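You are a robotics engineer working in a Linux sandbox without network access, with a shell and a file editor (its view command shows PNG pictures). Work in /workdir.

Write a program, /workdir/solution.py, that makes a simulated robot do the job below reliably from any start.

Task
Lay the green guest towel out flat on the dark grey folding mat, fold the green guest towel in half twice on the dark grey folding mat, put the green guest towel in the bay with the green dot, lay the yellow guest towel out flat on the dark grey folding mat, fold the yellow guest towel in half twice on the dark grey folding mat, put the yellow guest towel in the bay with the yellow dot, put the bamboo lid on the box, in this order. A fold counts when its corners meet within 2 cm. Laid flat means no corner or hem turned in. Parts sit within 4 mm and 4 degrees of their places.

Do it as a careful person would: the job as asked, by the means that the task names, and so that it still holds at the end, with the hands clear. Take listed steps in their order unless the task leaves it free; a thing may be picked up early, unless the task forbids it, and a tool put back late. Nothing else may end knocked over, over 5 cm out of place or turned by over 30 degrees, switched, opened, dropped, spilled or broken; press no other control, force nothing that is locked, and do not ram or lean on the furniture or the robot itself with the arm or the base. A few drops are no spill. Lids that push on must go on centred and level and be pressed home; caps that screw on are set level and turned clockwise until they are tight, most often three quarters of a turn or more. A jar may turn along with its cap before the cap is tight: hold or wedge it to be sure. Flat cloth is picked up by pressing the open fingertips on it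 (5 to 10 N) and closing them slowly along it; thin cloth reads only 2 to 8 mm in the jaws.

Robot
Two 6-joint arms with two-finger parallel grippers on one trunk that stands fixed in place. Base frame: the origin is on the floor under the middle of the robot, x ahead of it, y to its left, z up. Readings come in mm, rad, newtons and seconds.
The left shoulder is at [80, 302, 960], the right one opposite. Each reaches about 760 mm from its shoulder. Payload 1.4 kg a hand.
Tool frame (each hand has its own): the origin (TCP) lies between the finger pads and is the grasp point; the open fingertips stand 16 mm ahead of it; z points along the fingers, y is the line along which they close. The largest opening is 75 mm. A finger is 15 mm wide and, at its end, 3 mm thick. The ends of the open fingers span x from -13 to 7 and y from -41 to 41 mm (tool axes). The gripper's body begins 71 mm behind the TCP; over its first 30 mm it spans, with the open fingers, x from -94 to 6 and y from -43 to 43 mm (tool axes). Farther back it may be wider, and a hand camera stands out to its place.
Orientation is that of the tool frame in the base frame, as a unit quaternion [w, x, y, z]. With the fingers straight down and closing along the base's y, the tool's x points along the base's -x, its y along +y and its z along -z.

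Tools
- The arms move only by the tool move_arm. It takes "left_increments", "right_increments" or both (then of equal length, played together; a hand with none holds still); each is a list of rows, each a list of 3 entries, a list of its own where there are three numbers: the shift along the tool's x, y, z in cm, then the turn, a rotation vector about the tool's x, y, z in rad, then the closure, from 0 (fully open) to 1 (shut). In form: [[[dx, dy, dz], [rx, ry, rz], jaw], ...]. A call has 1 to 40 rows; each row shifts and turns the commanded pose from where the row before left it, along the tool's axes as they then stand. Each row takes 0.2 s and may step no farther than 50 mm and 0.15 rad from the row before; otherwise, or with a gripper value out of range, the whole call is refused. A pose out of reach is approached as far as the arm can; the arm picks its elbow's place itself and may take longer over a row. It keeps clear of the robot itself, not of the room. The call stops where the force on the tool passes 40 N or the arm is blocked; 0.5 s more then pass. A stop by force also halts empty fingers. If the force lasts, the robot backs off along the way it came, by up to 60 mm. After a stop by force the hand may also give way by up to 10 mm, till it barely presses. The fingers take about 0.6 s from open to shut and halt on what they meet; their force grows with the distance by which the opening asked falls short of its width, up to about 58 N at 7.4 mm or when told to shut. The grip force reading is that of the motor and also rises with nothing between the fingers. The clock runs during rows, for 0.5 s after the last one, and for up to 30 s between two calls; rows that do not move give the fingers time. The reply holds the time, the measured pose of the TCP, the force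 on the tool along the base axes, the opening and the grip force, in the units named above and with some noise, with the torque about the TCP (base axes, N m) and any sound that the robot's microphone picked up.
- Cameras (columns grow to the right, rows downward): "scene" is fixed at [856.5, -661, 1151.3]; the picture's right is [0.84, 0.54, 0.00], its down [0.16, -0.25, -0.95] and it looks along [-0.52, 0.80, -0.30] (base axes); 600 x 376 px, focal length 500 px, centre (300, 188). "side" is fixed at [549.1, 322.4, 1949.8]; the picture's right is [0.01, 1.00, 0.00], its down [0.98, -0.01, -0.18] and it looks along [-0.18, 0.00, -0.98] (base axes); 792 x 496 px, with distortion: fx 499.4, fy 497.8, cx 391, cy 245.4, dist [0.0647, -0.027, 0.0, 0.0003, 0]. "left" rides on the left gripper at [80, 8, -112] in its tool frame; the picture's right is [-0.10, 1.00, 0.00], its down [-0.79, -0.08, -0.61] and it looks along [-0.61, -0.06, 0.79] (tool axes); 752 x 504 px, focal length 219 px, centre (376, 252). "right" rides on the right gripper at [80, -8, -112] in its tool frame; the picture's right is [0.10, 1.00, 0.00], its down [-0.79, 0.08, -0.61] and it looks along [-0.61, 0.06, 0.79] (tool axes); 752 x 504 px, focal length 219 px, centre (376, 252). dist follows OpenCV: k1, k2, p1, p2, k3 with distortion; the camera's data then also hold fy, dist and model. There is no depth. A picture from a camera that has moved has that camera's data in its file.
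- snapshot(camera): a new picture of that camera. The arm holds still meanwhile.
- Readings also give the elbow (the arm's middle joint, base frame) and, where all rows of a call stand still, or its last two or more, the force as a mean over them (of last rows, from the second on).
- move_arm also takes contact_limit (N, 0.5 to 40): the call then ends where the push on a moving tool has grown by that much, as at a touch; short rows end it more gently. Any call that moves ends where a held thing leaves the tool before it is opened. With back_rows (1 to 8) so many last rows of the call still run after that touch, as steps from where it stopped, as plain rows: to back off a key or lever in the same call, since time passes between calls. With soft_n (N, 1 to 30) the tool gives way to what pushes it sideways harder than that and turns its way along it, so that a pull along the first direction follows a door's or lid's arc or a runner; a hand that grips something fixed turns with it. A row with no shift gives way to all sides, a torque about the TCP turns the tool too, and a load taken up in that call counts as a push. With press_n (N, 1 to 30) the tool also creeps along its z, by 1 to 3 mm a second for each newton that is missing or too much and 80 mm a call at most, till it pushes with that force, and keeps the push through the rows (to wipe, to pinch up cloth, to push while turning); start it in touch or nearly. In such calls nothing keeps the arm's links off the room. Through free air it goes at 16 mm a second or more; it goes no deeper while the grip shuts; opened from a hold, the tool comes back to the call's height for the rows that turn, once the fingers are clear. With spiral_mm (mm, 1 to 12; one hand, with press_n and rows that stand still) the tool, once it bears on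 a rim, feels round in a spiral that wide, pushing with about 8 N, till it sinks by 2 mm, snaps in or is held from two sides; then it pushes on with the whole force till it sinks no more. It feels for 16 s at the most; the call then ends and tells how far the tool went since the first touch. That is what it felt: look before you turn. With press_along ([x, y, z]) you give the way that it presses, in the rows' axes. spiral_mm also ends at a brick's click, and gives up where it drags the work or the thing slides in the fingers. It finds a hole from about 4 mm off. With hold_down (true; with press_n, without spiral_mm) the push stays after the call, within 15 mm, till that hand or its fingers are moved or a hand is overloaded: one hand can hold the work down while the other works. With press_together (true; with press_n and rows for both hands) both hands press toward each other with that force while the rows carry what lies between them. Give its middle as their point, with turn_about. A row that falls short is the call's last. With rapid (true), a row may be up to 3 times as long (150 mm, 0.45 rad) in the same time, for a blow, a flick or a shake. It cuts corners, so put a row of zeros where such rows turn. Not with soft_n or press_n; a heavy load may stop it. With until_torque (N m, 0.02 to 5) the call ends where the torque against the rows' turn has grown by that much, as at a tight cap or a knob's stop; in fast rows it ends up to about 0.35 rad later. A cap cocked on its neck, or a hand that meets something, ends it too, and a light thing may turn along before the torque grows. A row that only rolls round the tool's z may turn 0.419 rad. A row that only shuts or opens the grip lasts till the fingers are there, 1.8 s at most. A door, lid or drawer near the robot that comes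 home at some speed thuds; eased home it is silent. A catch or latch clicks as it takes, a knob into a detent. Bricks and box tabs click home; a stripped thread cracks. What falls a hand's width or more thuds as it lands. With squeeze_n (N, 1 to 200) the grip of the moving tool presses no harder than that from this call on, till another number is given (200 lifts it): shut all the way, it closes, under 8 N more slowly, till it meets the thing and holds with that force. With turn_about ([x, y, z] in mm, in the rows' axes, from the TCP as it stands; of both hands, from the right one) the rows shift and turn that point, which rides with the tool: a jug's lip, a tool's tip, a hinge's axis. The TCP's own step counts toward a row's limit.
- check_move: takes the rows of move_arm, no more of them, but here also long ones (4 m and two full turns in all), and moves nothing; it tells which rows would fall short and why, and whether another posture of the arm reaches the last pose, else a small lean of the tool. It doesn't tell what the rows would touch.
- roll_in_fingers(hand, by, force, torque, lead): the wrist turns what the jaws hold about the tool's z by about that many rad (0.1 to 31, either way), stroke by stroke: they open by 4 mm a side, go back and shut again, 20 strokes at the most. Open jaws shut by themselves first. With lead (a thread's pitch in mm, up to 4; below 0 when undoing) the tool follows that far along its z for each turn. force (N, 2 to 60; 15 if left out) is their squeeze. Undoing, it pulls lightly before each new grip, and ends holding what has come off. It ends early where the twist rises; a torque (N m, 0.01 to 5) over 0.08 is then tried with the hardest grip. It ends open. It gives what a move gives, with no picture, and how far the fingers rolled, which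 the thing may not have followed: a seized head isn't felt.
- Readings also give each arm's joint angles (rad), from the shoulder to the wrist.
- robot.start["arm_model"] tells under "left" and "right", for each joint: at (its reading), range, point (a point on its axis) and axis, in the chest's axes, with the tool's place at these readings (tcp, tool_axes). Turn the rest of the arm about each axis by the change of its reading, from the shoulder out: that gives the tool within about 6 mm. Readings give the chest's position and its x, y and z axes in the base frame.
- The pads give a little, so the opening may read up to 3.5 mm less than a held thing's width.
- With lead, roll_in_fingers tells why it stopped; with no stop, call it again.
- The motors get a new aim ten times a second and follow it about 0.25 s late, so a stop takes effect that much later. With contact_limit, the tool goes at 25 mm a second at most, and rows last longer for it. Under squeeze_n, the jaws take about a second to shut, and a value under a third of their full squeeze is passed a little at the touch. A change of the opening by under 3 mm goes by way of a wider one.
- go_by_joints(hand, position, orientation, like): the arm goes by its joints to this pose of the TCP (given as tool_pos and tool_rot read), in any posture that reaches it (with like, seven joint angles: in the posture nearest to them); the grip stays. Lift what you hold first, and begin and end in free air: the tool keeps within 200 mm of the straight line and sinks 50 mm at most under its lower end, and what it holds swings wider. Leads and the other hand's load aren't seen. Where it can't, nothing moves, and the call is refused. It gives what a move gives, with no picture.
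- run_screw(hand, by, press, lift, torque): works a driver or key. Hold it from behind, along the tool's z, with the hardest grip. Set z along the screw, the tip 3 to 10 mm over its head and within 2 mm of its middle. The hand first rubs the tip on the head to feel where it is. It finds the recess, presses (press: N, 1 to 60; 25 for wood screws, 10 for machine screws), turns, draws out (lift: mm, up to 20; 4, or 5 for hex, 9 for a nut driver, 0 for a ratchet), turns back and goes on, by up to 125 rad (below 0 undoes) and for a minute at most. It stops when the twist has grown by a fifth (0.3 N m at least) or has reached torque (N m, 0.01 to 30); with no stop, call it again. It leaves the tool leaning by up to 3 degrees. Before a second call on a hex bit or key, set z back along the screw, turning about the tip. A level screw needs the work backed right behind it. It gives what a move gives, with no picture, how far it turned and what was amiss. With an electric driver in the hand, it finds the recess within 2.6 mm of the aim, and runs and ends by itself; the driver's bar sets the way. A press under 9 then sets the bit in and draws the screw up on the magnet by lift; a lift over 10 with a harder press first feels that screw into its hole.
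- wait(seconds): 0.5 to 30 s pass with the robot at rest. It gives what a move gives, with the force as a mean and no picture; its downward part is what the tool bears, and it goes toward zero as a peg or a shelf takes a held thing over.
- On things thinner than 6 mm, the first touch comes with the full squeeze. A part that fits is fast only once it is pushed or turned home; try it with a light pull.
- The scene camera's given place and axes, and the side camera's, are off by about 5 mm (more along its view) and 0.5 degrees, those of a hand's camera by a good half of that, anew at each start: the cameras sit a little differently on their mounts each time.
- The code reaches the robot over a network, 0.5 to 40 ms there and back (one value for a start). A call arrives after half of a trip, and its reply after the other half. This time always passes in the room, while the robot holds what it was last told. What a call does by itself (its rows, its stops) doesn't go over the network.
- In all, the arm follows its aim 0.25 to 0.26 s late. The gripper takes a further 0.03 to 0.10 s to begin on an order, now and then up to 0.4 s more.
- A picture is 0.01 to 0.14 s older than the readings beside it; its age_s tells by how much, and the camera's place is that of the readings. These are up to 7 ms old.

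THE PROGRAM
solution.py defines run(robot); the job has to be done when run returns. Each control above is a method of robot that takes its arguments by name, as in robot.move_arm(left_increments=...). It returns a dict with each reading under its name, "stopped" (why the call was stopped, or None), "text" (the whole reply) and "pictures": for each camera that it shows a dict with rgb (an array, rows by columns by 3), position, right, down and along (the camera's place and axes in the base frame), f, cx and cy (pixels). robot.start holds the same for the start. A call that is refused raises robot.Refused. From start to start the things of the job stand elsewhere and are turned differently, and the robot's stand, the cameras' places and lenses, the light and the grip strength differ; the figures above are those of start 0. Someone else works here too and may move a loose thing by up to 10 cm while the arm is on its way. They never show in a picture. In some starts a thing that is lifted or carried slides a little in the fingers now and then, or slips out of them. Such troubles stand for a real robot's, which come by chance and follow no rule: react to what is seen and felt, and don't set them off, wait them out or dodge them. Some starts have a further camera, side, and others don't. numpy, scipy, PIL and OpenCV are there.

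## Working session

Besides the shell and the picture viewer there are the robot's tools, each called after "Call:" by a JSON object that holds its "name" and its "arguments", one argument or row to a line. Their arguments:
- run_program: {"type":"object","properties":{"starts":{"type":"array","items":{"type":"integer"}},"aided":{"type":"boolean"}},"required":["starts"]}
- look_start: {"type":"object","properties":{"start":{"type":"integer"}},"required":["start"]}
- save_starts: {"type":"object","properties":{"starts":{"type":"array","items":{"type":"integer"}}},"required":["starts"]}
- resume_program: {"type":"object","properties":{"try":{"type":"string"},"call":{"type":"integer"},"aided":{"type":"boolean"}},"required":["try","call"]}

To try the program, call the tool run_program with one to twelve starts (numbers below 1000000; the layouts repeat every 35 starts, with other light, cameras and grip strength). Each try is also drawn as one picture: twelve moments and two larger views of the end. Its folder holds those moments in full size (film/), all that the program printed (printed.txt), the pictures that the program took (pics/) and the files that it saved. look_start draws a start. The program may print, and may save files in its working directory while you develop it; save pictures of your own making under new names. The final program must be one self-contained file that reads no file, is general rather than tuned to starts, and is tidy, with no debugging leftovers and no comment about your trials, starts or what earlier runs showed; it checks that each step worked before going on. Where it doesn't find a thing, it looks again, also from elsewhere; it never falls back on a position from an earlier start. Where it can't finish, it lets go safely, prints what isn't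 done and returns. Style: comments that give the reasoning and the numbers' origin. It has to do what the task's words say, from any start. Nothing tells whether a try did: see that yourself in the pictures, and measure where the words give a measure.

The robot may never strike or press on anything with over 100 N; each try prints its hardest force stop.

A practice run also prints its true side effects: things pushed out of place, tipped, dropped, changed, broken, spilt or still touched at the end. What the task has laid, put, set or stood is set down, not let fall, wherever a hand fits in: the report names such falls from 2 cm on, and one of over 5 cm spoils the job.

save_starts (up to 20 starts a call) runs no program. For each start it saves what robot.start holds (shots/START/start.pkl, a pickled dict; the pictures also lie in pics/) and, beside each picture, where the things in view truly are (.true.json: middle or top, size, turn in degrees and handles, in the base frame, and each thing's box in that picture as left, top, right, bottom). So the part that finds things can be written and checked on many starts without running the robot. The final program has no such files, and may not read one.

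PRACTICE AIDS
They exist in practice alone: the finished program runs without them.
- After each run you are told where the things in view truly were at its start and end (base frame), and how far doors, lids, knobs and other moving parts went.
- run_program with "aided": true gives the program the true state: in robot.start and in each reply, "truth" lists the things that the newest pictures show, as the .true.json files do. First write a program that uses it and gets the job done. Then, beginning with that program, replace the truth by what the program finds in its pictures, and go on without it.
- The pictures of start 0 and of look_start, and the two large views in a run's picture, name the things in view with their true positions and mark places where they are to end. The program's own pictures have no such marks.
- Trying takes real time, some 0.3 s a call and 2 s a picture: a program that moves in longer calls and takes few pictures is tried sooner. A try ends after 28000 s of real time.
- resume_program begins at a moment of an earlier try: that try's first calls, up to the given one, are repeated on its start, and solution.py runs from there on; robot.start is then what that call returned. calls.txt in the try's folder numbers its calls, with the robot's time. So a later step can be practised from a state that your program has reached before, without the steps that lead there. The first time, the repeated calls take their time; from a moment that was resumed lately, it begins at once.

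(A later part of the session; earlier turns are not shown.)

```bash
cd /workdir; cat src/g_flat.py
```

```text
# ---------------------------------------------------------------------------------------------
# Laying a towel flat
# ---------------------------------------------------------------------------------------------

PINCH_WIDTH = 55.0      # less does not raise a pleat that the pads can take
ROUNDS = 40             # looks at a towel before it is given up
STRETCH_MOST = 330.0    # the diagonal, less the two pinches
SPAN = 255.0            # the side of a flat towel's outline, which takes in the cloth's thickness


class Grip:
    """A place to pinch a towel: at a corner, or on a hem."""

    def __init__(self, spot, inward, corner):
        self.spot, self.inward, self.corner = spot, inward, corner

    @classmethod
    def at_corner(cls, corner):
        """So far in that both open fingertips are on the cloth."""
        depth = np.clip(33 / np.tan(corner.angle / 2), 28, 55)
        return cls(corner.tip + depth * corner.inward, corner.inward, True)

    @classmethod
    def on_hem(cls, shape, index):
        inward = np.cross(UP, unit(shape.at(index + 6) - shape.at(index - 6)))
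        return cls(shape.at(index) + 28 * inward, inward, False)


def grip_choices(shape):
    """Ways to take the towel up, each with the odds that it helps.

    Hung from two neighbouring corners a towel falls open. Hung from a corner and a point of its hem it
    shows two such corners when laid down, and hung from anywhere its lowest point is a corner.
    """
    choices = []
    count = len(shape.outline)
    for corner in shape.corners:
        grip = Grip.at_corner(corner)
        choices.append((0.06 * corner.odds + 0.002, [grip]))
        for other in shape.corners:
            run = (other.index - corner.index) % count * SPACING
            if other is not corner and run < count * SPACING / 2 and 120 < dist(corner.tip, other.tip) < 1.1 * TOWEL:
                neighbours = 0.15 + 0.85 * np.exp(-((run - TOWEL) / (25 if run > TOWEL else 55)) ** 2)
                choices.append((corner.odds * other.odds * neighbours, [grip, Grip.at_corner(other)]))
        for way in (-1, 1):
            run = min(shape.hem(corner, way), 100) - 6
            if run * SPACING > 90:
                choices.append((0.3 * corner.odds * ramp(run * SPACING, 30, 170), [grip, Grip.on_hem(shape, corner.index + way * run)]))
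    return choices


def standing(stands, height, **rest):
    """stands: {arm: (spot, R)}. The waypoints with the fingertips this high over the spots."""
    return {arm: Way(touching(spot, R, height), R, **rest) for arm, (spot, R) in stands.items()}


class Spreader(Watcher):
    """Pinches towels, hangs them from one hand or two, and lays them down."""

    random = np.random.default_rng(0)

    def stances(self, arm, grip, leans=(0.15,)):
        """The ways in which a hand can stand on a grip: cost, yaw and orientation. A corner is best pinched across."""
        found = []
        for yaw in bearing(grip.inward) + np.arange(-6, 6) * np.pi / 6:
            if abs(wrap(yaw - arm.outward(grip.spot))) < 2:
                for lean in {level_lean(arm, grip.spot, yaw, self.blocks, PINCH_WIDTH, lean) for lean in leans} - {None}:
                    askew = abs(wrap(yaw - bearing(grip.inward), np.pi)) * grip.corner
                    found.append((0.6 * askew + 0.5 * abs(lean - 0.15), yaw, facing(yaw, lean)))
        return found

    def touch_down(self, stands, start, height, push):
        """Lower the hands from start until they bear on the cloth with push. Returns how high each one stands.

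        Near its shoulder an arm is so stiff that a few unforeseen layers would make 40 N: so it goes in steps
        worth 12 N, and stays where the cloth holds it up.
        """
        levels, going = dict.fromkeys(stands, start), list(stands)
        while going:
            for arm in going:
                levels[arm] = max(height, levels[arm] - 12 * arm.give())
            self.move({arm: standing(stands, levels[arm], push=push)[arm] for arm in going}, step=9, rest=1)
            held = {arm: arm.tip[2] - TABLE - 4 for arm in going}
            going = [arm for arm in going if levels[arm] > max(height, held[arm])]
            levels.update({arm: max(levels[arm], level) for arm, level in held.items()})
        return levels

    def pinch(self, stands, width=PINCH_WIDTH, exact=False, height=0.0, push=PINCH_PUSH):
        """Press the open fingertips on the cloth, close them along it and lift a little. Returns where they touched."""
        def over(rise, **rest):
            return {arm: standing(stands, levels[arm] + rise, **rest)[arm] for arm in stands}

        self.reach(standing(stands, height + 70, width=width))
        if exact:
            for arm in stands:
                self.look(arm)      # calibrates the arm in this very posture
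        start = height + (16 if exact else 30)
        self.move(standing(stands, start), step=30)
        self.settle(stands, 1.0 if exact else 4.0)
        levels = self.touch_down(stands, start, height, push)
        touched = {arm: arm.tip for arm in stands}
        try:
            # A row that moves a little lasts 0.2 s; one that only shuts would wait for the fingers.
            self.move(over(-0.3, width=0), rows=6, rest=2)
        except Trouble as trouble:
            # Cloth that shifts under the closing fingers can end the call; the pinch is good all the same.
            self.note("closing", str(trouble))
            self.move(over(0, width=0, push=push / 2), rows=4, rest=2)
        self.move(over(12, push=0), rows=2)
        for _ in range(3):
            if any(arm.squeeze < 25 for arm in stands):
                self.note("weak", [(arm.width, arm.squeeze) for arm in stands])
                self.move({arm: Way() for arm in stands}, rest=2)
        self.check_hold(stands)
        return touched

    def check_hold(self, arms):
        if any(arm.width < 1.5 for arm in arms):
            raise Trouble("the towel is not in the fingers")

    def release(self, arms, width=45.0):
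        """Open, and draw the fingers back along themselves, then up."""
        self.move({arm: Way(width=width) for arm in arms}, rest=1)
        self.move({arm: [Way(p := arm.goal[0] - 35 * arm.goal[1][:, 2]), Way(p + 50 * UP)] for arm in arms}, step=30)

    def let_go(self):
        """After a mishap: lower what is still held onto the mat, open, and rise."""
        holding = [arm for arm in self.arms if arm.jaw > 0.9 and arm.width > 1.5]
        for ways in ({arm: Way(at(arm.goal[0], min(arm.goal[0][2], TABLE + 45)), push=0) for arm in holding},
                     {arm: Way(width=PINCH_WIDTH, push=0) for arm in self.arms},
                     {arm: Way(at(arm.goal[0] + 30 * unit(arm.goal[0] - self.other(arm).goal[0]), max(arm.goal[0][2], 870)))
                      for arm in self.arms}):
            with contextlib.suppress(Trouble):
                if ways:
                    self.move(ways, step=30, rest=1)

    def recover(self, trouble):
        self.note("trouble", str(trouble))
        if isinstance(trouble, Snag):
            with contextlib.suppress(Trouble):
                self.pull_off(trouble.arm)
        self.let_go()

    def pull_off(self, caught):
        """Free a finger that a towel clings to: the other hand takes the hanging cloth and pulls it off.
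        Where it takes it, and how the caught hand is turned, differs from try to try."""
        other = self.other(caught)
        top = self.work.point(-10, 0, 300)
        below = top - self.random.uniform(140, 190) * UP
        above, beside = facing(caught.outward(top), 0.8), facing(other.outward(top), 1.3)
        self.reach({caught: Way(top - TIP * above[:, 2], above, 0), other: Way(below - 120 * at(beside[:, 2], 0), beside, OPEN)})
        self.move({other: Way(below + 10 * at(beside[:, 2], 0))}, step=25, rest=2)
        self.move({other: Way(width=0)}, rest=1)
        self.move({caught: Way(width=OPEN)})
        if other.width < 1.5:
            return
        # The soft arms pull with 30 N when told to stand 200 mm farther apart than the cloth allows.
        left, turn = heading(self.work.yaw + np.pi / 2), self.random.uniform(0, 1.2)
        self.move({arm: Way(self.work.point(-10, 220 * arm.side, 170), tipped(facing(self.work.yaw - turn * arm.side), -arm.side * left, 0.9))
                   for arm in self.arms}, step=12, rest=1)
        self.move({arm: Way(p := self.work.point(-20, 125 * arm.side, 170), arm.downward(p)) for arm in self.arms})

    def pair(self, middle, yaw, apart, turns, roll=0.0):
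        """Both hands with their fingertips to the left and right of middle, in a frame that faces along yaw.

        turns are the hands' yaws in that frame; roll leans them ahead. They lean apart as far as they need to.
        """
        frame = rot(UP * yaw)
        for tilt in np.arange(0.1, 0.85, 0.1):
            ways = {}
            for arm in self.arms:
                tips = middle + frame[:, 1] * arm.side * apart / 2
                R = frame @ rot([0, -roll, 0]) @ rot([-arm.side * tilt, 0, 0]) @ facing(turns[arm])
                R = arm.leaned(tips - TIP * R[:, 2], R)
                ways[arm] = Way(tips - TIP * R[:, 2], R)
            if arms_gap(*(arm_balls(arm, way.p, way.R) for arm, way in ways.items())) > 8:
                return ways
        raise Trouble("the hands would be too close")

    def move_pair(self, poses, **options):
        self.move({arm: [ways[arm] for ways in poses] for arm in self.arms}, **options)

    def pair_options(self, grips):
        """The ways for both hands to take two grips so that the towel will hang untwisted, best first.

        Each holds: cost, the gap between the arms, the stands, the yaw of the pair of hands, the side of them
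        on which the towel lies, and each hand's yaw in that frame when it pinches and when the towel hangs.
        """
        found = []
        for taken in (dict(zip(self.arms, grips)), dict(zip(self.arms, grips[::-1]))):
            yaw = bearing(taken[self.left].spot - taken[self.right].spot) - np.pi / 2
            swing = wrap(self.work.yaw - yaw)
            if abs(swing) > 2.1:
                continue
            # The towel keeps its face up, so it will lie on that side of the hands on which it lies now.
            side = np.sign(sum(grip.inward for grip in grips) @ heading(yaw)) or 1
            options = {}
            for arm, grip in taken.items():
                inward = bearing(vec(side, -arm.side * grip.corner))
                options[arm] = []
                for cost, hand_yaw, R in self.stances(arm, grip, (0.15, 0.45, 0.7)):
                    ahead = arm.outward(self.work.point(0, 100 * arm.side)) - self.work.yaw
                    wanted = wrap(hand_yaw - bearing(grip.inward) + inward - ahead)
                    turn = np.clip(wanted, -1.45, 1.45)
                    options[arm].append((cost + abs(wanted - turn), arm_balls(arm, touching(grip.spot, R), R),
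                                         (grip.spot, R), (hand_yaw - yaw, ahead + turn)))
            for left, right in itertools.product(*options.values()):
                stands, turns = (dict(zip(self.arms, values)) for values in zip(left[2:], right[2:]))
                found.append((left[0] + right[0] + 0.3 * abs(swing), arms_gap(left[1], right[1]), stands, yaw, side, turns))
        return sorted(found, key=lambda option: option[0])

    def hoisting(self, stands, yaw, turns, top):
        """The poses by which both hands lift what they have pinched and bring it to top, side by side."""
        spots = [spot for spot, _ in stands.values()]
        middle, apart = at(np.mean(spots, 0), TABLE + 85), min(dist(*spots), 175)
        swing = wrap(self.work.yaw - yaw)
        poses = [standing(stands, 85, width=0, push=0)]
        for t in np.linspace(0, 1, 3 + int(abs(swing) / 0.35))[1:]:
            p = at(middle + (top - middle) * t, middle[2] + (top - middle)[2] * min(1, 1.6 * t))
            poses.append(self.pair(p, yaw + swing * t, apart,
                                   {arm: last + (1 - t) * wrap(first - last) for arm, (first, last) in turns.items()}))
        return poses

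    def hang_from_two(self, grips):
        """Pinch, lift, draw the towel taut between the hands and lay it over the work square.
        Returns False if the hands cannot take these grips."""
        # What hangs below the fingers: a side less the pinch from two corners, else up to most of the diagonal.
        length = 205 if all(grip.corner for grip in grips) else 260
        top = self.work.point(-20, 0, length + 45)
        least = 8
        for _, gap, stands, yaw, side, turns in self.pair_options(grips):
            if gap > least:
                with contextlib.suppress(Trouble):
                    poses = self.hoisting(stands, yaw, turns, top)
                    # Friction may leave each hand some 6 mm nearer to the other.
                    nearer = {arm: (spot + 6 * unit(stands[self.other(arm)][0] - spot), R) for arm, (spot, R) in stands.items()}
                    if self.route(standing(stands, 70, width=PINCH_WIDTH), [standing(nearer, 0, push=PINCH_PUSH)] + poses):
                        break
                self.note("refused", gap)
                least = max(least + 2, min(gap, 60) + 6)        # try one with more room
        else:
            return False
        self.pinch(stands)
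        self.move_pair(poses, step=35)
        turns = {arm: last for arm, (_, last) in turns.items()}
        # The arms are soft: they stay behind their command once the cloth is taut.
        for apart in np.arange(dist(self.left.tip, self.right.tip) + 20, STRETCH_MOST, 20):
            self.move(self.pair(top, self.work.yaw, apart, turns), rest=1)
            self.check_hold(self.arms)
            reached = dist(self.left.tip, self.right.tip)
            if reached < apart - 22:
                break
        self.note("taut", reached, apart, side)
        way = -side * heading(self.work.yaw)
        for shift in (0, 15, 30, 50):
            end = self.work.p + way * (length / 2 - 5) + shift * unit(self.mat.p - self.work.p)
            poses = [self.pair(p, self.work.yaw, reached + 8, turns) for p in self.laying_path(end, way, length)]
            if self.allows({arm: [ways[arm] for ways in poses] + [Way(width=45)] for arm in self.arms}):
                break
        self.move_pair(poses, step=self.lay_step)
        self.check_hold(self.arms)
        self.release(self.arms)
        return True

    def hang_from_one(self, grip):
        """Pinch, lift and lay the towel out toward the shoulder, so that a corner trails. False if out of reach."""
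        options = [(cost + dist(grip.spot, arm.foot) / 200 + 0.3 * abs(wrap(yaw - arm.outward(grip.spot))), arm, R)
                   for arm in self.arms for cost, yaw, R in self.stances(arm, grip)]
        for _, arm, R in sorted(options, key=lambda option: option[0])[:8]:
            stands = {arm: (grip.spot, R)}
            if self.route(standing(stands, 70, width=PINCH_WIDTH), [standing(stands, 0, push=PINCH_PUSH)]):
                break
        else:
            return False
        self.pinch(stands)
        way = -heading(self.work.yaw - arm.side * 0.9)
        path = [at(grip.spot, TABLE + 200)] + laying_path(self.work.p + 130 * way, way, 310, slide=10)
        path = [arm.nearer(p + TIP * UP, 1.1) for p in path]
        self.move({arm: [Way(p, arm.downward(p)) for p in path]}, step=35)
        self.check_hold([arm])
        self.release([arm])
        return True

    def spread(self, shape, whim, singly):
        """One round of taking the towel up and laying it down. whim varies the choice, lest a bad one repeat."""
        choices = [(odds * self.random.lognormal(0, whim), grips) for odds, grips in grip_choices(shape)
                   if len(grips) == 1 or not singly]
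        for odds, grips in sorted(choices, key=lambda choice: -choice[0]):
            self.note("choice", odds, [(g.spot, g.corner) for g in grips])
            if self.hang_from_one(*grips) if len(grips) == 1 else self.hang_from_two(grips):
                return
        raise Trouble("no hand reaches the towel")

    def drag(self, spot, shift, width=0.0, push=3.0):
        """Press the fingertips on the cloth and slide it along; open ones stand across the way."""
        options = [(dist(spot, arm.foot) / 200 + abs(lean) + (2 * abs(wrap(yaw - bearing(shift), np.pi)) if width else abs(turn)),
                    arm, facing(yaw, lean))
                   for arm in self.arms for turn in np.arange(-1.5, 1.6, 0.25) for yaw in [arm.outward(spot) + turn]
                   for lean in [level_lean(arm, spot + shift, yaw, self.blocks, width)]
                   if lean is not None and can_stand(arm, touching(spot, facing(yaw, lean)), facing(yaw, lean), self.blocks, width, push)]
        if not options:
            raise Trouble("no hand reaches the towel")
        _, arm, R = min(options, key=lambda option: option[0])
        stands = {arm: (spot, R)}
        self.reach(standing(stands, 70, width=width))
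        self.move(standing(stands, 20), step=30)
        self.settle([arm], 3.0)
        level = self.touch_down(stands, 20, 0, push)[arm]
        # The hand trails its command by about a centimetre while it rubs.
        self.move({arm: Way(touching(spot + shift + 10 * unit(shift), R, level))}, step=12, rest=1)
        self.move({arm: [Way(arm.goal[0] - 10 * unit(shift), push=0), Way(touching(spot + shift, R, 70))]}, step=30)

    def make_room(self, colour):
        """Slide that towel out of the work square and the 30 mm round it, if it lies there."""
        for _ in range(4):
            shape = self.towel(colour)
            away = max((*self.work.R.T[:2], *-self.work.R.T[:2]), key=lambda axis: axis @ (shape.middle - self.work.p))
            inside = shape.outline[self.work.covers(shape.outline, 30)]
            depths = TOWEL / 2 + 30 - (inside - self.work.p) @ away
            self.note("room", colour, shape, depths.max(initial=0))
            if depths.max(initial=0) < 10:
                return
            deepest = inside[depths > depths.max() - 15].mean(0)
            self.drag(deepest + 35 * unit(away + unit(shape.middle - deepest)), away * min(depths.max() + 5, 70), OPEN)

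    def smooth(self, shape, tips):
        """Slack shows as two corners being too near each other: draw out the corner that is most so."""
        short = slack(tips)
        spans = tips[:, None] - tips
        pulls = (spans * (short / np.maximum(np.linalg.norm(spans, axis=2), 1))[..., None]).sum(1)
        k = np.linalg.norm(pulls, axis=1).argmax()
        self.drag(tips[k] + 24 * unit(shape.middle - tips[k]), unit(pulls[k]) * (short[k].max() + 5))

    def lay_flat(self, colour):
        """Returns the corners of the flat towel."""
        areas, slacks = [], []
        for attempt in range(ROUNDS):
            try:
                shape = self.towel(colour)
                tips = shape.square()
                self.note("shape", colour, shape, tips)
                if tips is not None and self.mat.covers(tips, 25).all():
                    slacks.append(slack(tips).sum())
                    gaining = len(slacks) < 3 or slacks[-1] < 0.85 * slacks[-3]
                    if slack(tips).max() < (6 if gaining else 10):
                        if self.mat.covers(tips).all():
                            return tips
                        self.drag(shape.middle, 40 * unit(self.work.p - shape.middle), OPEN)
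                        continue
                    if gaining:
                        self.smooth(shape, tips)
                        continue
                # Pinched through both layers, a towel that lies doubled is laid down doubled again and again.
                areas.append(shape.area / TOWEL ** 2)
                doubled = len(areas) >= 3 and np.ptp(areas[-3:]) < 0.07 and 0.42 < areas[-1] < 0.7
                slacks = []
                self.places[colour] = self.work.p
                self.spread(shape, min(0.06 * len(areas), 0.6), doubled)
            except Trouble as trouble:
                self.recover(trouble)
        raise Trouble(f"the {colour} towel does not lie flat")


def slack(tips):
    """By how much each two of four corners are nearer to each other than those of a flat towel."""
    flat = SPAN * np.sqrt([np.roll((0, 1, 2, 1), k) for k in range(4)])
    return np.maximum(flat - np.linalg.norm(tips[:, None] - tips, axis=2), 0)


def laying_path(end, way, length, slide=35.0):
    """Fingertip places that lay down a cloth hanging by length. They follow an arc that sets out level, so the
    lower hem is dragged from the moment it meets the table and cannot curl under."""
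    steps = ((-50, length + 25), (0, length), (0.3 * length, 0.9 * length), (0.6 * length, 0.72 * length),
             (0.9 * length, 0.44 * length), (length + slide / 2, 35), (length + slide, 12))
    return [at(end + way * (x - length - slide), TABLE + z) for x, z in steps]
```

```bash
cd /workdir; cat src/h_fold.py src/i_pack.py src/j_job.py
```

```text
# ---------------------------------------------------------------------------------------------
# Folding
# ---------------------------------------------------------------------------------------------

# A towel lifted along its middle line hangs in two equal halves, and is folded once it is laid down on
# one of them. Rows: how far short of the crest's place, the fingertips' height, the hand's roll. The long
# drag keeps the hems from curling under, and the roll turns the pinch the way the crest will lie.
FOLD_PATH = ((205, 130, 0.2), (175, 106, 0.3), (125, 86, 0.45), (75, 56, 0.7), (35, 28, 0.9), (0, 18, 0.9))
FIRST_BIAS = 4.0        # the half that comes to lie on top goes round the crest, which takes up some cloth

# The second fold turns one end of the strip over onto the other, which keeps its layers from slipping.
# Rows: share of the way, the fingertips' height, share of the roll.
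TURN_PATH = ((0.12, 55, 0.2), (0.35, 80, 0.55), (0.6, 80, 0.85), (0.85, 55, 1), (1, 30, 1))
TURN_ROLL = 0.55
END_WIDTH = 56.0
END_FLAP = 40.0         # from the end to the inner fingertip: a shorter flap slips out, a longer one stays bent back
END_DEPTH = 42.0        # from the hems, whose corners matter; the creased side follows by itself


class Folder(Spreader):
    """Folds a flat towel in half twice."""

    def first_fold(self, colour, tips):
        """Each hand takes the middle of a side; the crest is laid toward the robot. Returns the strip, x to its hems."""
        middles = (tips + np.roll(tips, -1, 0)) / 2
        options = []
        for k in range(4):
            across = unit(middles[k] - middles[k - 2])
            ahead = np.cross(across, UP)
            stands = {}
            for arm, edge in zip(self.arms, (middles[k], middles[k - 2])):
                spot, yaw = edge - 22 * arm.side * across + FIRST_BIAS * ahead, bearing(-arm.side * across)
                lean = level_lean(arm, spot, yaw, self.blocks, PINCH_WIDTH, 0.3)
                if lean is not None:
                    stands[arm] = spot, facing(yaw, lean)
            if len(stands) == 2:
                options.append((wrap(self.work.yaw - bearing(ahead)), stands))
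        for swing, stands in sorted(options, key=lambda option: abs(option[0])):
            crest, poses = self.doubling(stands, swing)
            if poses:
                break
        else:
            raise Trouble("the hands do not reach the towel's sides")
        self.pinch(stands, exact=True)
        self.note("pinched", stands)
        self.move_pair(poses, step=25)
        self.check_hold(stands)
        self.release(stands, 35)
        self.places[colour] = crest + TOWEL / 4 * heading(self.work.yaw)
        shape = self.towel(colour, close=True)
        strip, excess = shape.rectangle(self.work.yaw)
        self.note("folded", colour, 1, shape, strip, excess)
        if abs(strip.half[0] * 2 - 128) > 7 or abs(strip.half[1] * 2 - SPAN) > 10 or excess > 9:
            raise Trouble("the first fold is not even")
        return strip

    def doubling(self, stands, swing):
        """The place for the crest, as near to that in the work square as the rolled hands have room, and the poses
        that lift the cloth at the stands, turn it by swing and lay it down there. No poses if there is no room."""
        middle = np.mean([spot for spot, _ in stands.values()], 0)
        way, turn = -heading(self.work.yaw), rot(UP * swing)
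        wanted = self.work.p + 100 * way
        while wanted[0] < 375:      # the rolled hands need this much room behind them
            wanted = wanted - 5 * way

        def laying(crest, short, height, roll):
            return standing({arm: (crest - short * way + turn @ (spot - middle), tipped(turn @ R, -way, roll))
                             for arm, (spot, R) in stands.items()}, height)

        def has_room(crest):
            return all(can_stand(arm, end.p - back * end.R[:, 2], end.R, self.blocks, OPEN)
                       for arm, end in laying(crest, *FOLD_PATH[-1]).items() for back in (0, 35))

        shifts = [short * -way + beside * np.cross(UP, way) for short in range(0, 131, 10) for beside in range(-90, 91, 10)]
        for crest in itertools.islice(filter(has_room, wanted + sorted(shifts, key=np.linalg.norm)), 0, 30, 5):
            poses = [standing(stands, 125, width=0, push=0)] + [laying(crest, *row) for row in FOLD_PATH]
            if self.route(standing(stands, 70, width=PINCH_WIDTH), [standing(stands, 0, push=PINCH_PUSH)] + poses):
                return crest, poses
        return wanted, None

    def second_fold(self, colour, strip):
        """One hand pinches an end of the strip, one fingertip on it and one beyond it, and lays it on the other end.
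        Returns the stack, x to its first hems."""
        others = [outline for name, outline in self.outlines.items() if name != colour]
        options = []
        for arm, way in itertools.product(self.arms, (strip.R[:, 1], -strip.R[:, 1])):
            edge = strip.point(strip.half[0] - END_DEPTH, 0) - strip.half[1] * way
            spot = edge + (END_FLAP - END_WIDTH / 2) * way
            crowded = any((np.linalg.norm(outline - (spot - END_WIDTH / 2 * way), axis=1) < 15).any() for outline in others)
            for lean in {level_lean(arm, spot, strip.yaw, self.blocks, END_WIDTH, lean) for lean in (0, 0.3, 0.6)} - {None}:
                options.append((dist(spot, arm.foot) / 300 + abs(lean) + 2 * crowded, arm, way, edge, spot, facing(strip.yaw, lean)))
        for _, arm, way, edge, spot, R in sorted(options, key=lambda option: option[0]):
            stands = {arm: (spot, R)}
            over, away = turning(spot, edge + (2 * strip.half[1] - END_FLAP - 18) * way, R)
            if self.route(standing(stands, 70, width=END_WIDTH),
                          [standing(stands, 0, push=PINCH_PUSH)] + [{arm: pose} for pose in over + away]):
                break
        else:
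            raise Trouble("no hand reaches an end of the strip")
        touched = self.pinch(stands, END_WIDTH, exact=True, height=3, push=8)[arm]
        # The inner fingertip has drawn the whole strip along with it, and lifts the flap between it and the end.
        flap = (touched - edge) @ way + END_WIDTH / 2
        over, away = turning(arm.tip, arm.tip + (2 * strip.half[1] - 2 * flap + arm.width / 2 - 2) * way, R)
        self.note("end", arm, way, flap, arm.tip - touched)
        self.move({arm: over}, step=20)
        self.settle([arm], 2.5)
        self.check_hold([arm])
        self.note("end", arm, way, flap, arm.tip - touched)
        self.move({arm: away[0]}, rest=1)
        self.move({arm: away[1:]}, step=11)
        self.places[colour] = strip.p + TOWEL / 5 * way
        shape = self.towel(colour, close=True)
        stack, excess = shape.rectangle(strip.yaw)
        self.note("folded", colour, 2, shape, stack, excess)
        if np.abs(stack.half * 2 - TOWEL / 2).max() > 30:
            raise Trouble("the second fold is not even")
        return stack


def turning(start, end, R):
    """The waypoints that carry a pinched end from start over to end, and those that then draw the fingers out of it."""
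    way = unit(at(end - start, 0))

    def pose(spot, height, roll, width):
        rolled = tipped(R, -way, roll * TURN_ROLL)
        return Way(touching(spot, rolled, height), rolled, width, 0)

    return ([pose(start + (end - start) * share, height, roll, 0) for share, height, roll in TURN_PATH],
            [pose(end + beyond * way, height, roll, 40) for beyond, height, roll in ((0, 30, 1), (32, 44, 0.7), (70, 64, 0.4), (73, 105, 0))])


# ---------------------------------------------------------------------------------------------
# Box and lid
# ---------------------------------------------------------------------------------------------

def walls(box):
    """The box's sides and its divider."""
    long, short = CASE
    return ([Block(box.point(0, y * (short - WALL / 2)), box.yaw, (long, WALL / 2), BOX_TOP) for y in (-1, 1)]
            + [Block(box.point(x * (long - WALL / 2), 0), box.yaw, (WALL / 2, short), BOX_TOP) for x in (-1, 0, 1)])


class Packer(Folder):
    """Puts folded towels into the box, and the lid on it."""

    def bay(self, colour):
        return self.box.point(-BAY if colour == "green" else BAY, 0)

    def find_box(self):
        views = []
        for turn in (0, 0.35, -0.35):
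            views += self.survey(self.box.p, turn)
            with contextlib.suppress(Trouble):
                self.box = self.box_in(views)
                return
        raise Trouble("the box was not found")

    def stow(self, colour, stack):
        """Pinch the stack's middle, so that it hangs evenly, and spread it on the floor of its bay."""
        self.find_box()
        bay = self.bay(colour)
        options = []
        for arm in self.arms:
            takes = [(yaw, level_lean(arm, stack.p, yaw, self.blocks, OPEN, 0, 10)) for yaw in stack.yaw + vec(1, 3) * np.pi / 2]
            puts = [(yaw, level_lean(arm, bay, yaw, walls(self.box), OPEN, lean, 18))
                    for yaw in self.box.yaw + np.arange(4) * np.pi / 2 for _, lean in takes if lean is not None]
            options += [(abs(take[1]) + 2 * abs(take[1] - put[1]) + 0.1 * abs(wrap(take[0] - put[0])), arm, facing(*take), facing(*put))
                        for take in takes for put in puts if None not in take + put and abs(wrap(take[0] - put[0])) < 2]
        if not options:
            raise Trouble("no hand reaches both the folded towel and its bay")
        cost, arm, take, put = min(options, key=lambda option: option[0])
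        self.note('stow', cost, take[:, 2], put[:, 2])
        self.pinch({arm: (stack.p, take)}, OPEN, height=10, push=9)
        # The stack hangs some 60 mm below the fingertips, and has to clear the rim.
        self.move({arm: [Way(touching(stack.p, take, 135)), Way(touching(bay, put, 135), put)]}, step=30, rest=1)
        self.check_hold([arm])
        self.note("over bay", colour, self.look(arm))
        with self.among(walls(self.box)):
            self.settle([arm], 2.0)
            self.move({arm: Way(touching(bay, put, 22))}, step=15)
            self.move({arm: Way(touching(bay, put, 20), width=OPEN, push=2)}, rows=5, rest=1)
            self.move({arm: [Way(arm.goal[0] - 30 * put[:, 2], push=0), Way(touching(bay, put, 135))]}, step=25)
        self.note("stowed", colour, self.survey(bay, close=True))
        self.outlines.pop(colour)

    def find_lid(self, rise=0.0):
        """Look at the lid from above and from the side; if it is not where it was, over the whole table."""
        arm = min(self.arms, key=lambda arm: dist(self.lid.p, arm.foot))
        views = []
        for x, y, z, yaw, lean in ((-20, -90 * arm.side, 230, 0.5 * arm.side, 0.3), (-10, 0, 200, 0, 0.25)):
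            p = at(self.lid.p, TABLE + z + rise) + self.work.R @ vec(x, y, 0)
            p = arm.nearer(vec(max(p[0], 280), p[1], p[2]), 0.6)
            self.reach({arm: Way(p, arm.downward(p, self.work.yaw + yaw, lean), OPEN, 0)})
            views.append(self.look(arm))
        try:
            self.lid = self.lid_in(views, Block(self.lid.p, self.lid.yaw, (320, 240), TABLE), rise, [] if rise else [self.box])
        except Trouble:
            if rise:
                raise
            views = [view for y in (-250, 0, 250) for view in self.survey(self.mat.point(0, y))]
            self.lid = self.lid_in(views, self.whole_table(), 0, [self.box])

    def knob_stands(self, arm, lid, rise=0.0):
        """The hand's poses on the knob, in the lid's frame, that it can reach there: fingertips 5 mm over the plate."""
        poses = []
        for lean in np.arange(-0.3, 0.76, 0.075):
            for turn in (0, np.pi):
                R = facing(turn, lean)
                p = UP * (PLUG + PLATE + 5) - TIP * R[:, 2] + 3 * R[:, 0]
                if all(can_stand(arm, lid.point(*p) + UP * (rise + up), lid.R @ R, [], 45) for up in (0, 45)):
                    poses.append((round(lean, 3), p, R))
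        return poses

    def lid_grip(self, rise, target, target_rise):
        """The arm and its pose on the knob with which the lid can be taken to target; None if no arm reaches both."""
        options = [(abs(lean - 0.1) + dist(target.p, arm.foot) / 1000, arm, p, R, goal) for arm in self.arms
                   for lean, p, R in self.knob_stands(arm, self.lid, rise)
                   for goal in (target, Block(target.p, target.yaw + np.pi, CASE, target.top))
                   if any(np.allclose(R, other) for _, _, other in self.knob_stands(arm, goal, target_rise))]
        return min(options, key=lambda option: option[0])[1:] if options else None

    def move_lid(self, rise, target, target_rise):
        """Carry the lid by its knob, low over the table, from rise to target. False if no arm reaches both."""
        grip = self.lid_grip(rise, target, target_rise)
        if grip is None:
            return False
        arm, p, R, goal = grip
        start = self.lid

        def holding(lid, height, **rest):
            return {arm: Way(lid.point(*p) + UP * height, lid.R @ R, **rest)}

        def beside_box(lid):
            """Next to the box, on the side where that lid is."""
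            return Block(self.box.point(0, np.sign(self.box.local(lid.p)[1]) * (2 * CASE[1] + 35)), goal.yaw, CASE, TABLE)

        with self.among([]):
            self.reach(holding(start, rise + 70, width=50))
            self.look(arm)
            self.move(holding(start, rise + 25), step=25)
            self.settle([arm], 1.0)
            self.move(holding(start, rise), rows=3)
            self.settle([arm], 1.5)
            self.move({arm: Way(width=0)}, rest=1)
            self.note("knob", arm.width)
            if not 12 < arm.width < 28:
                raise Trouble("the knob is not in the fingers")
            try:
                # The arm sags by some 12 mm under the lid.
                self.move(holding(start, rise + 35), step=15)
                if rise:
                    self.move(holding(beside_box(goal), rise + 35), step=20)
                if target_rise:
                    self.move(holding(beside_box(start), 35), step=25)
                    self.move(holding(beside_box(start), target_rise + 35), step=15)
                self.move(holding(goal, target_rise + 35), step=20, rest=1)
                self.settle([arm], 1.0)
                self.look(arm)
                self.note("lifted", arm)
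                self.move(holding(goal, target_rise + PLUG + 4), step=10)
                self.settle([arm], 0.7)
                self.note("lifted", arm)
                self.move(holding(goal, target_rise, push=15 if target_rise else 3), rows=5, rest=1)
                self.note("lifted", arm)
            finally:
                # Wherever the carrying ended, the lid is under the hand.
                held_p, held_R = arm.pose
                turn = held_R @ R.T
                self.lid = Block(held_p - turn @ p, bearing(turn[:, 0]), CASE, TABLE + PLUG + PLATE)
                self.lid.top += SEAT * self.box.covers(self.lid.p)
            self.move({arm: Way(width=50, push=0)}, rest=1)
            self.move(holding(goal, target_rise + 70), step=25)
        return True

    def press_lid(self):
        """Press either end of the lid home with the fingertips. Returns how far each end stands over its seat."""
        heights = []
        seated = BOX_TOP + PLATE - TABLE
        for x in (-130, 130):
            spot = self.box.point(x, 0)
            arm = min(self.arms, key=lambda arm: dist(spot, arm.foot))
            while spot[0] < 285:        # nearer than this, the hand would meet the robot
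                spot = spot + 5 * unit(self.box.p - spot)
            stands = {arm: (spot, arm.leaned(at(spot, BOX_TOP + 70), facing(arm.outward(spot), 0.1), 0.3))}
            self.reach(standing(stands, seated + 55, width=0, push=0))
            self.look(arm)
            with self.among([]):
                self.move(standing(stands, seated + 15), step=25)
                self.move(standing(stands, seated + 3, push=12), rows=4, rest=1)
                heights.append(arm.tip[2] - TABLE - seated)
                self.move(standing(stands, seated + 55, push=0), rows=3)
        self.note("pressed", *heights)
        return heights

    def lid_sits(self):
        heights = self.press_lid()
        self.find_lid(SEAT)
        # A lid whose plug is on the rim stands 8 mm higher.
        return max(heights) < 4.5 and dist(self.lid.p, self.box.p) < 4 and abs(wrap(self.lid.yaw - self.box.yaw, np.pi)) < 0.04

    def put_lid_on(self):
        """Where no arm reaches both the lid and the box, or the lid does not sit, it goes by way of the mat."""
        stopover = Block(self.work.p, self.box.yaw, CASE, TABLE)
        for _ in range(8):
            try:
                if self.box.covers(self.lid.p):
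                    if self.lid_sits():
                        return
                    self.move_lid(SEAT, stopover, 0)
                    continue
                self.find_lid()
                if self.lid_grip(0, self.box, SEAT):
                    self.find_box()
                if not (self.move_lid(0, self.box, SEAT) or self.move_lid(0, stopover, 0)):
                    break
            except Trouble as trouble:
                self.recover(trouble)
        raise Trouble("the lid is not on the box")


# ---------------------------------------------------------------------------------------------
# The job
# ---------------------------------------------------------------------------------------------

class Job(Packer):

    def do_towel(self, colour, waiting):
        """Flat, folded twice, into its bay; a fold that comes out uneven is begun again from the flat towel."""
        for _ in range(4):
            try:
                self.work = self.choose_work(self.places[waiting] if waiting else None)
                self.note("work", self.mat.local(self.work.p)[:2])
                if waiting:
                    self.make_room(waiting)
                strip = self.first_fold(colour, self.lay_flat(colour))
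                self.stow(colour, self.second_fold(colour, strip))
                return
            except Trouble as trouble:
                self.recover(trouble)
        raise Trouble(f"the {colour} towel is not folded and in its bay")

    def work_through(self):
        steps = [("finding the mat, the box and the lid", self.get_bearings),
                 ("the green towel", lambda: self.do_towel("green", "yellow")),
                 ("the yellow towel", lambda: self.do_towel("yellow", None)),
                 ("the lid", self.put_lid_on)]
        for k, (_, step) in enumerate(steps):
            try:
                step()
            except Trouble as trouble:
                self.recover(trouble)
                print(f"Stopped: {trouble}. Not done: {', '.join(name for name, _ in steps[k:])}.")
                break
        with contextlib.suppress(Trouble):
            self.reach({})


def run(robot):
    Job(robot).work_through()
```

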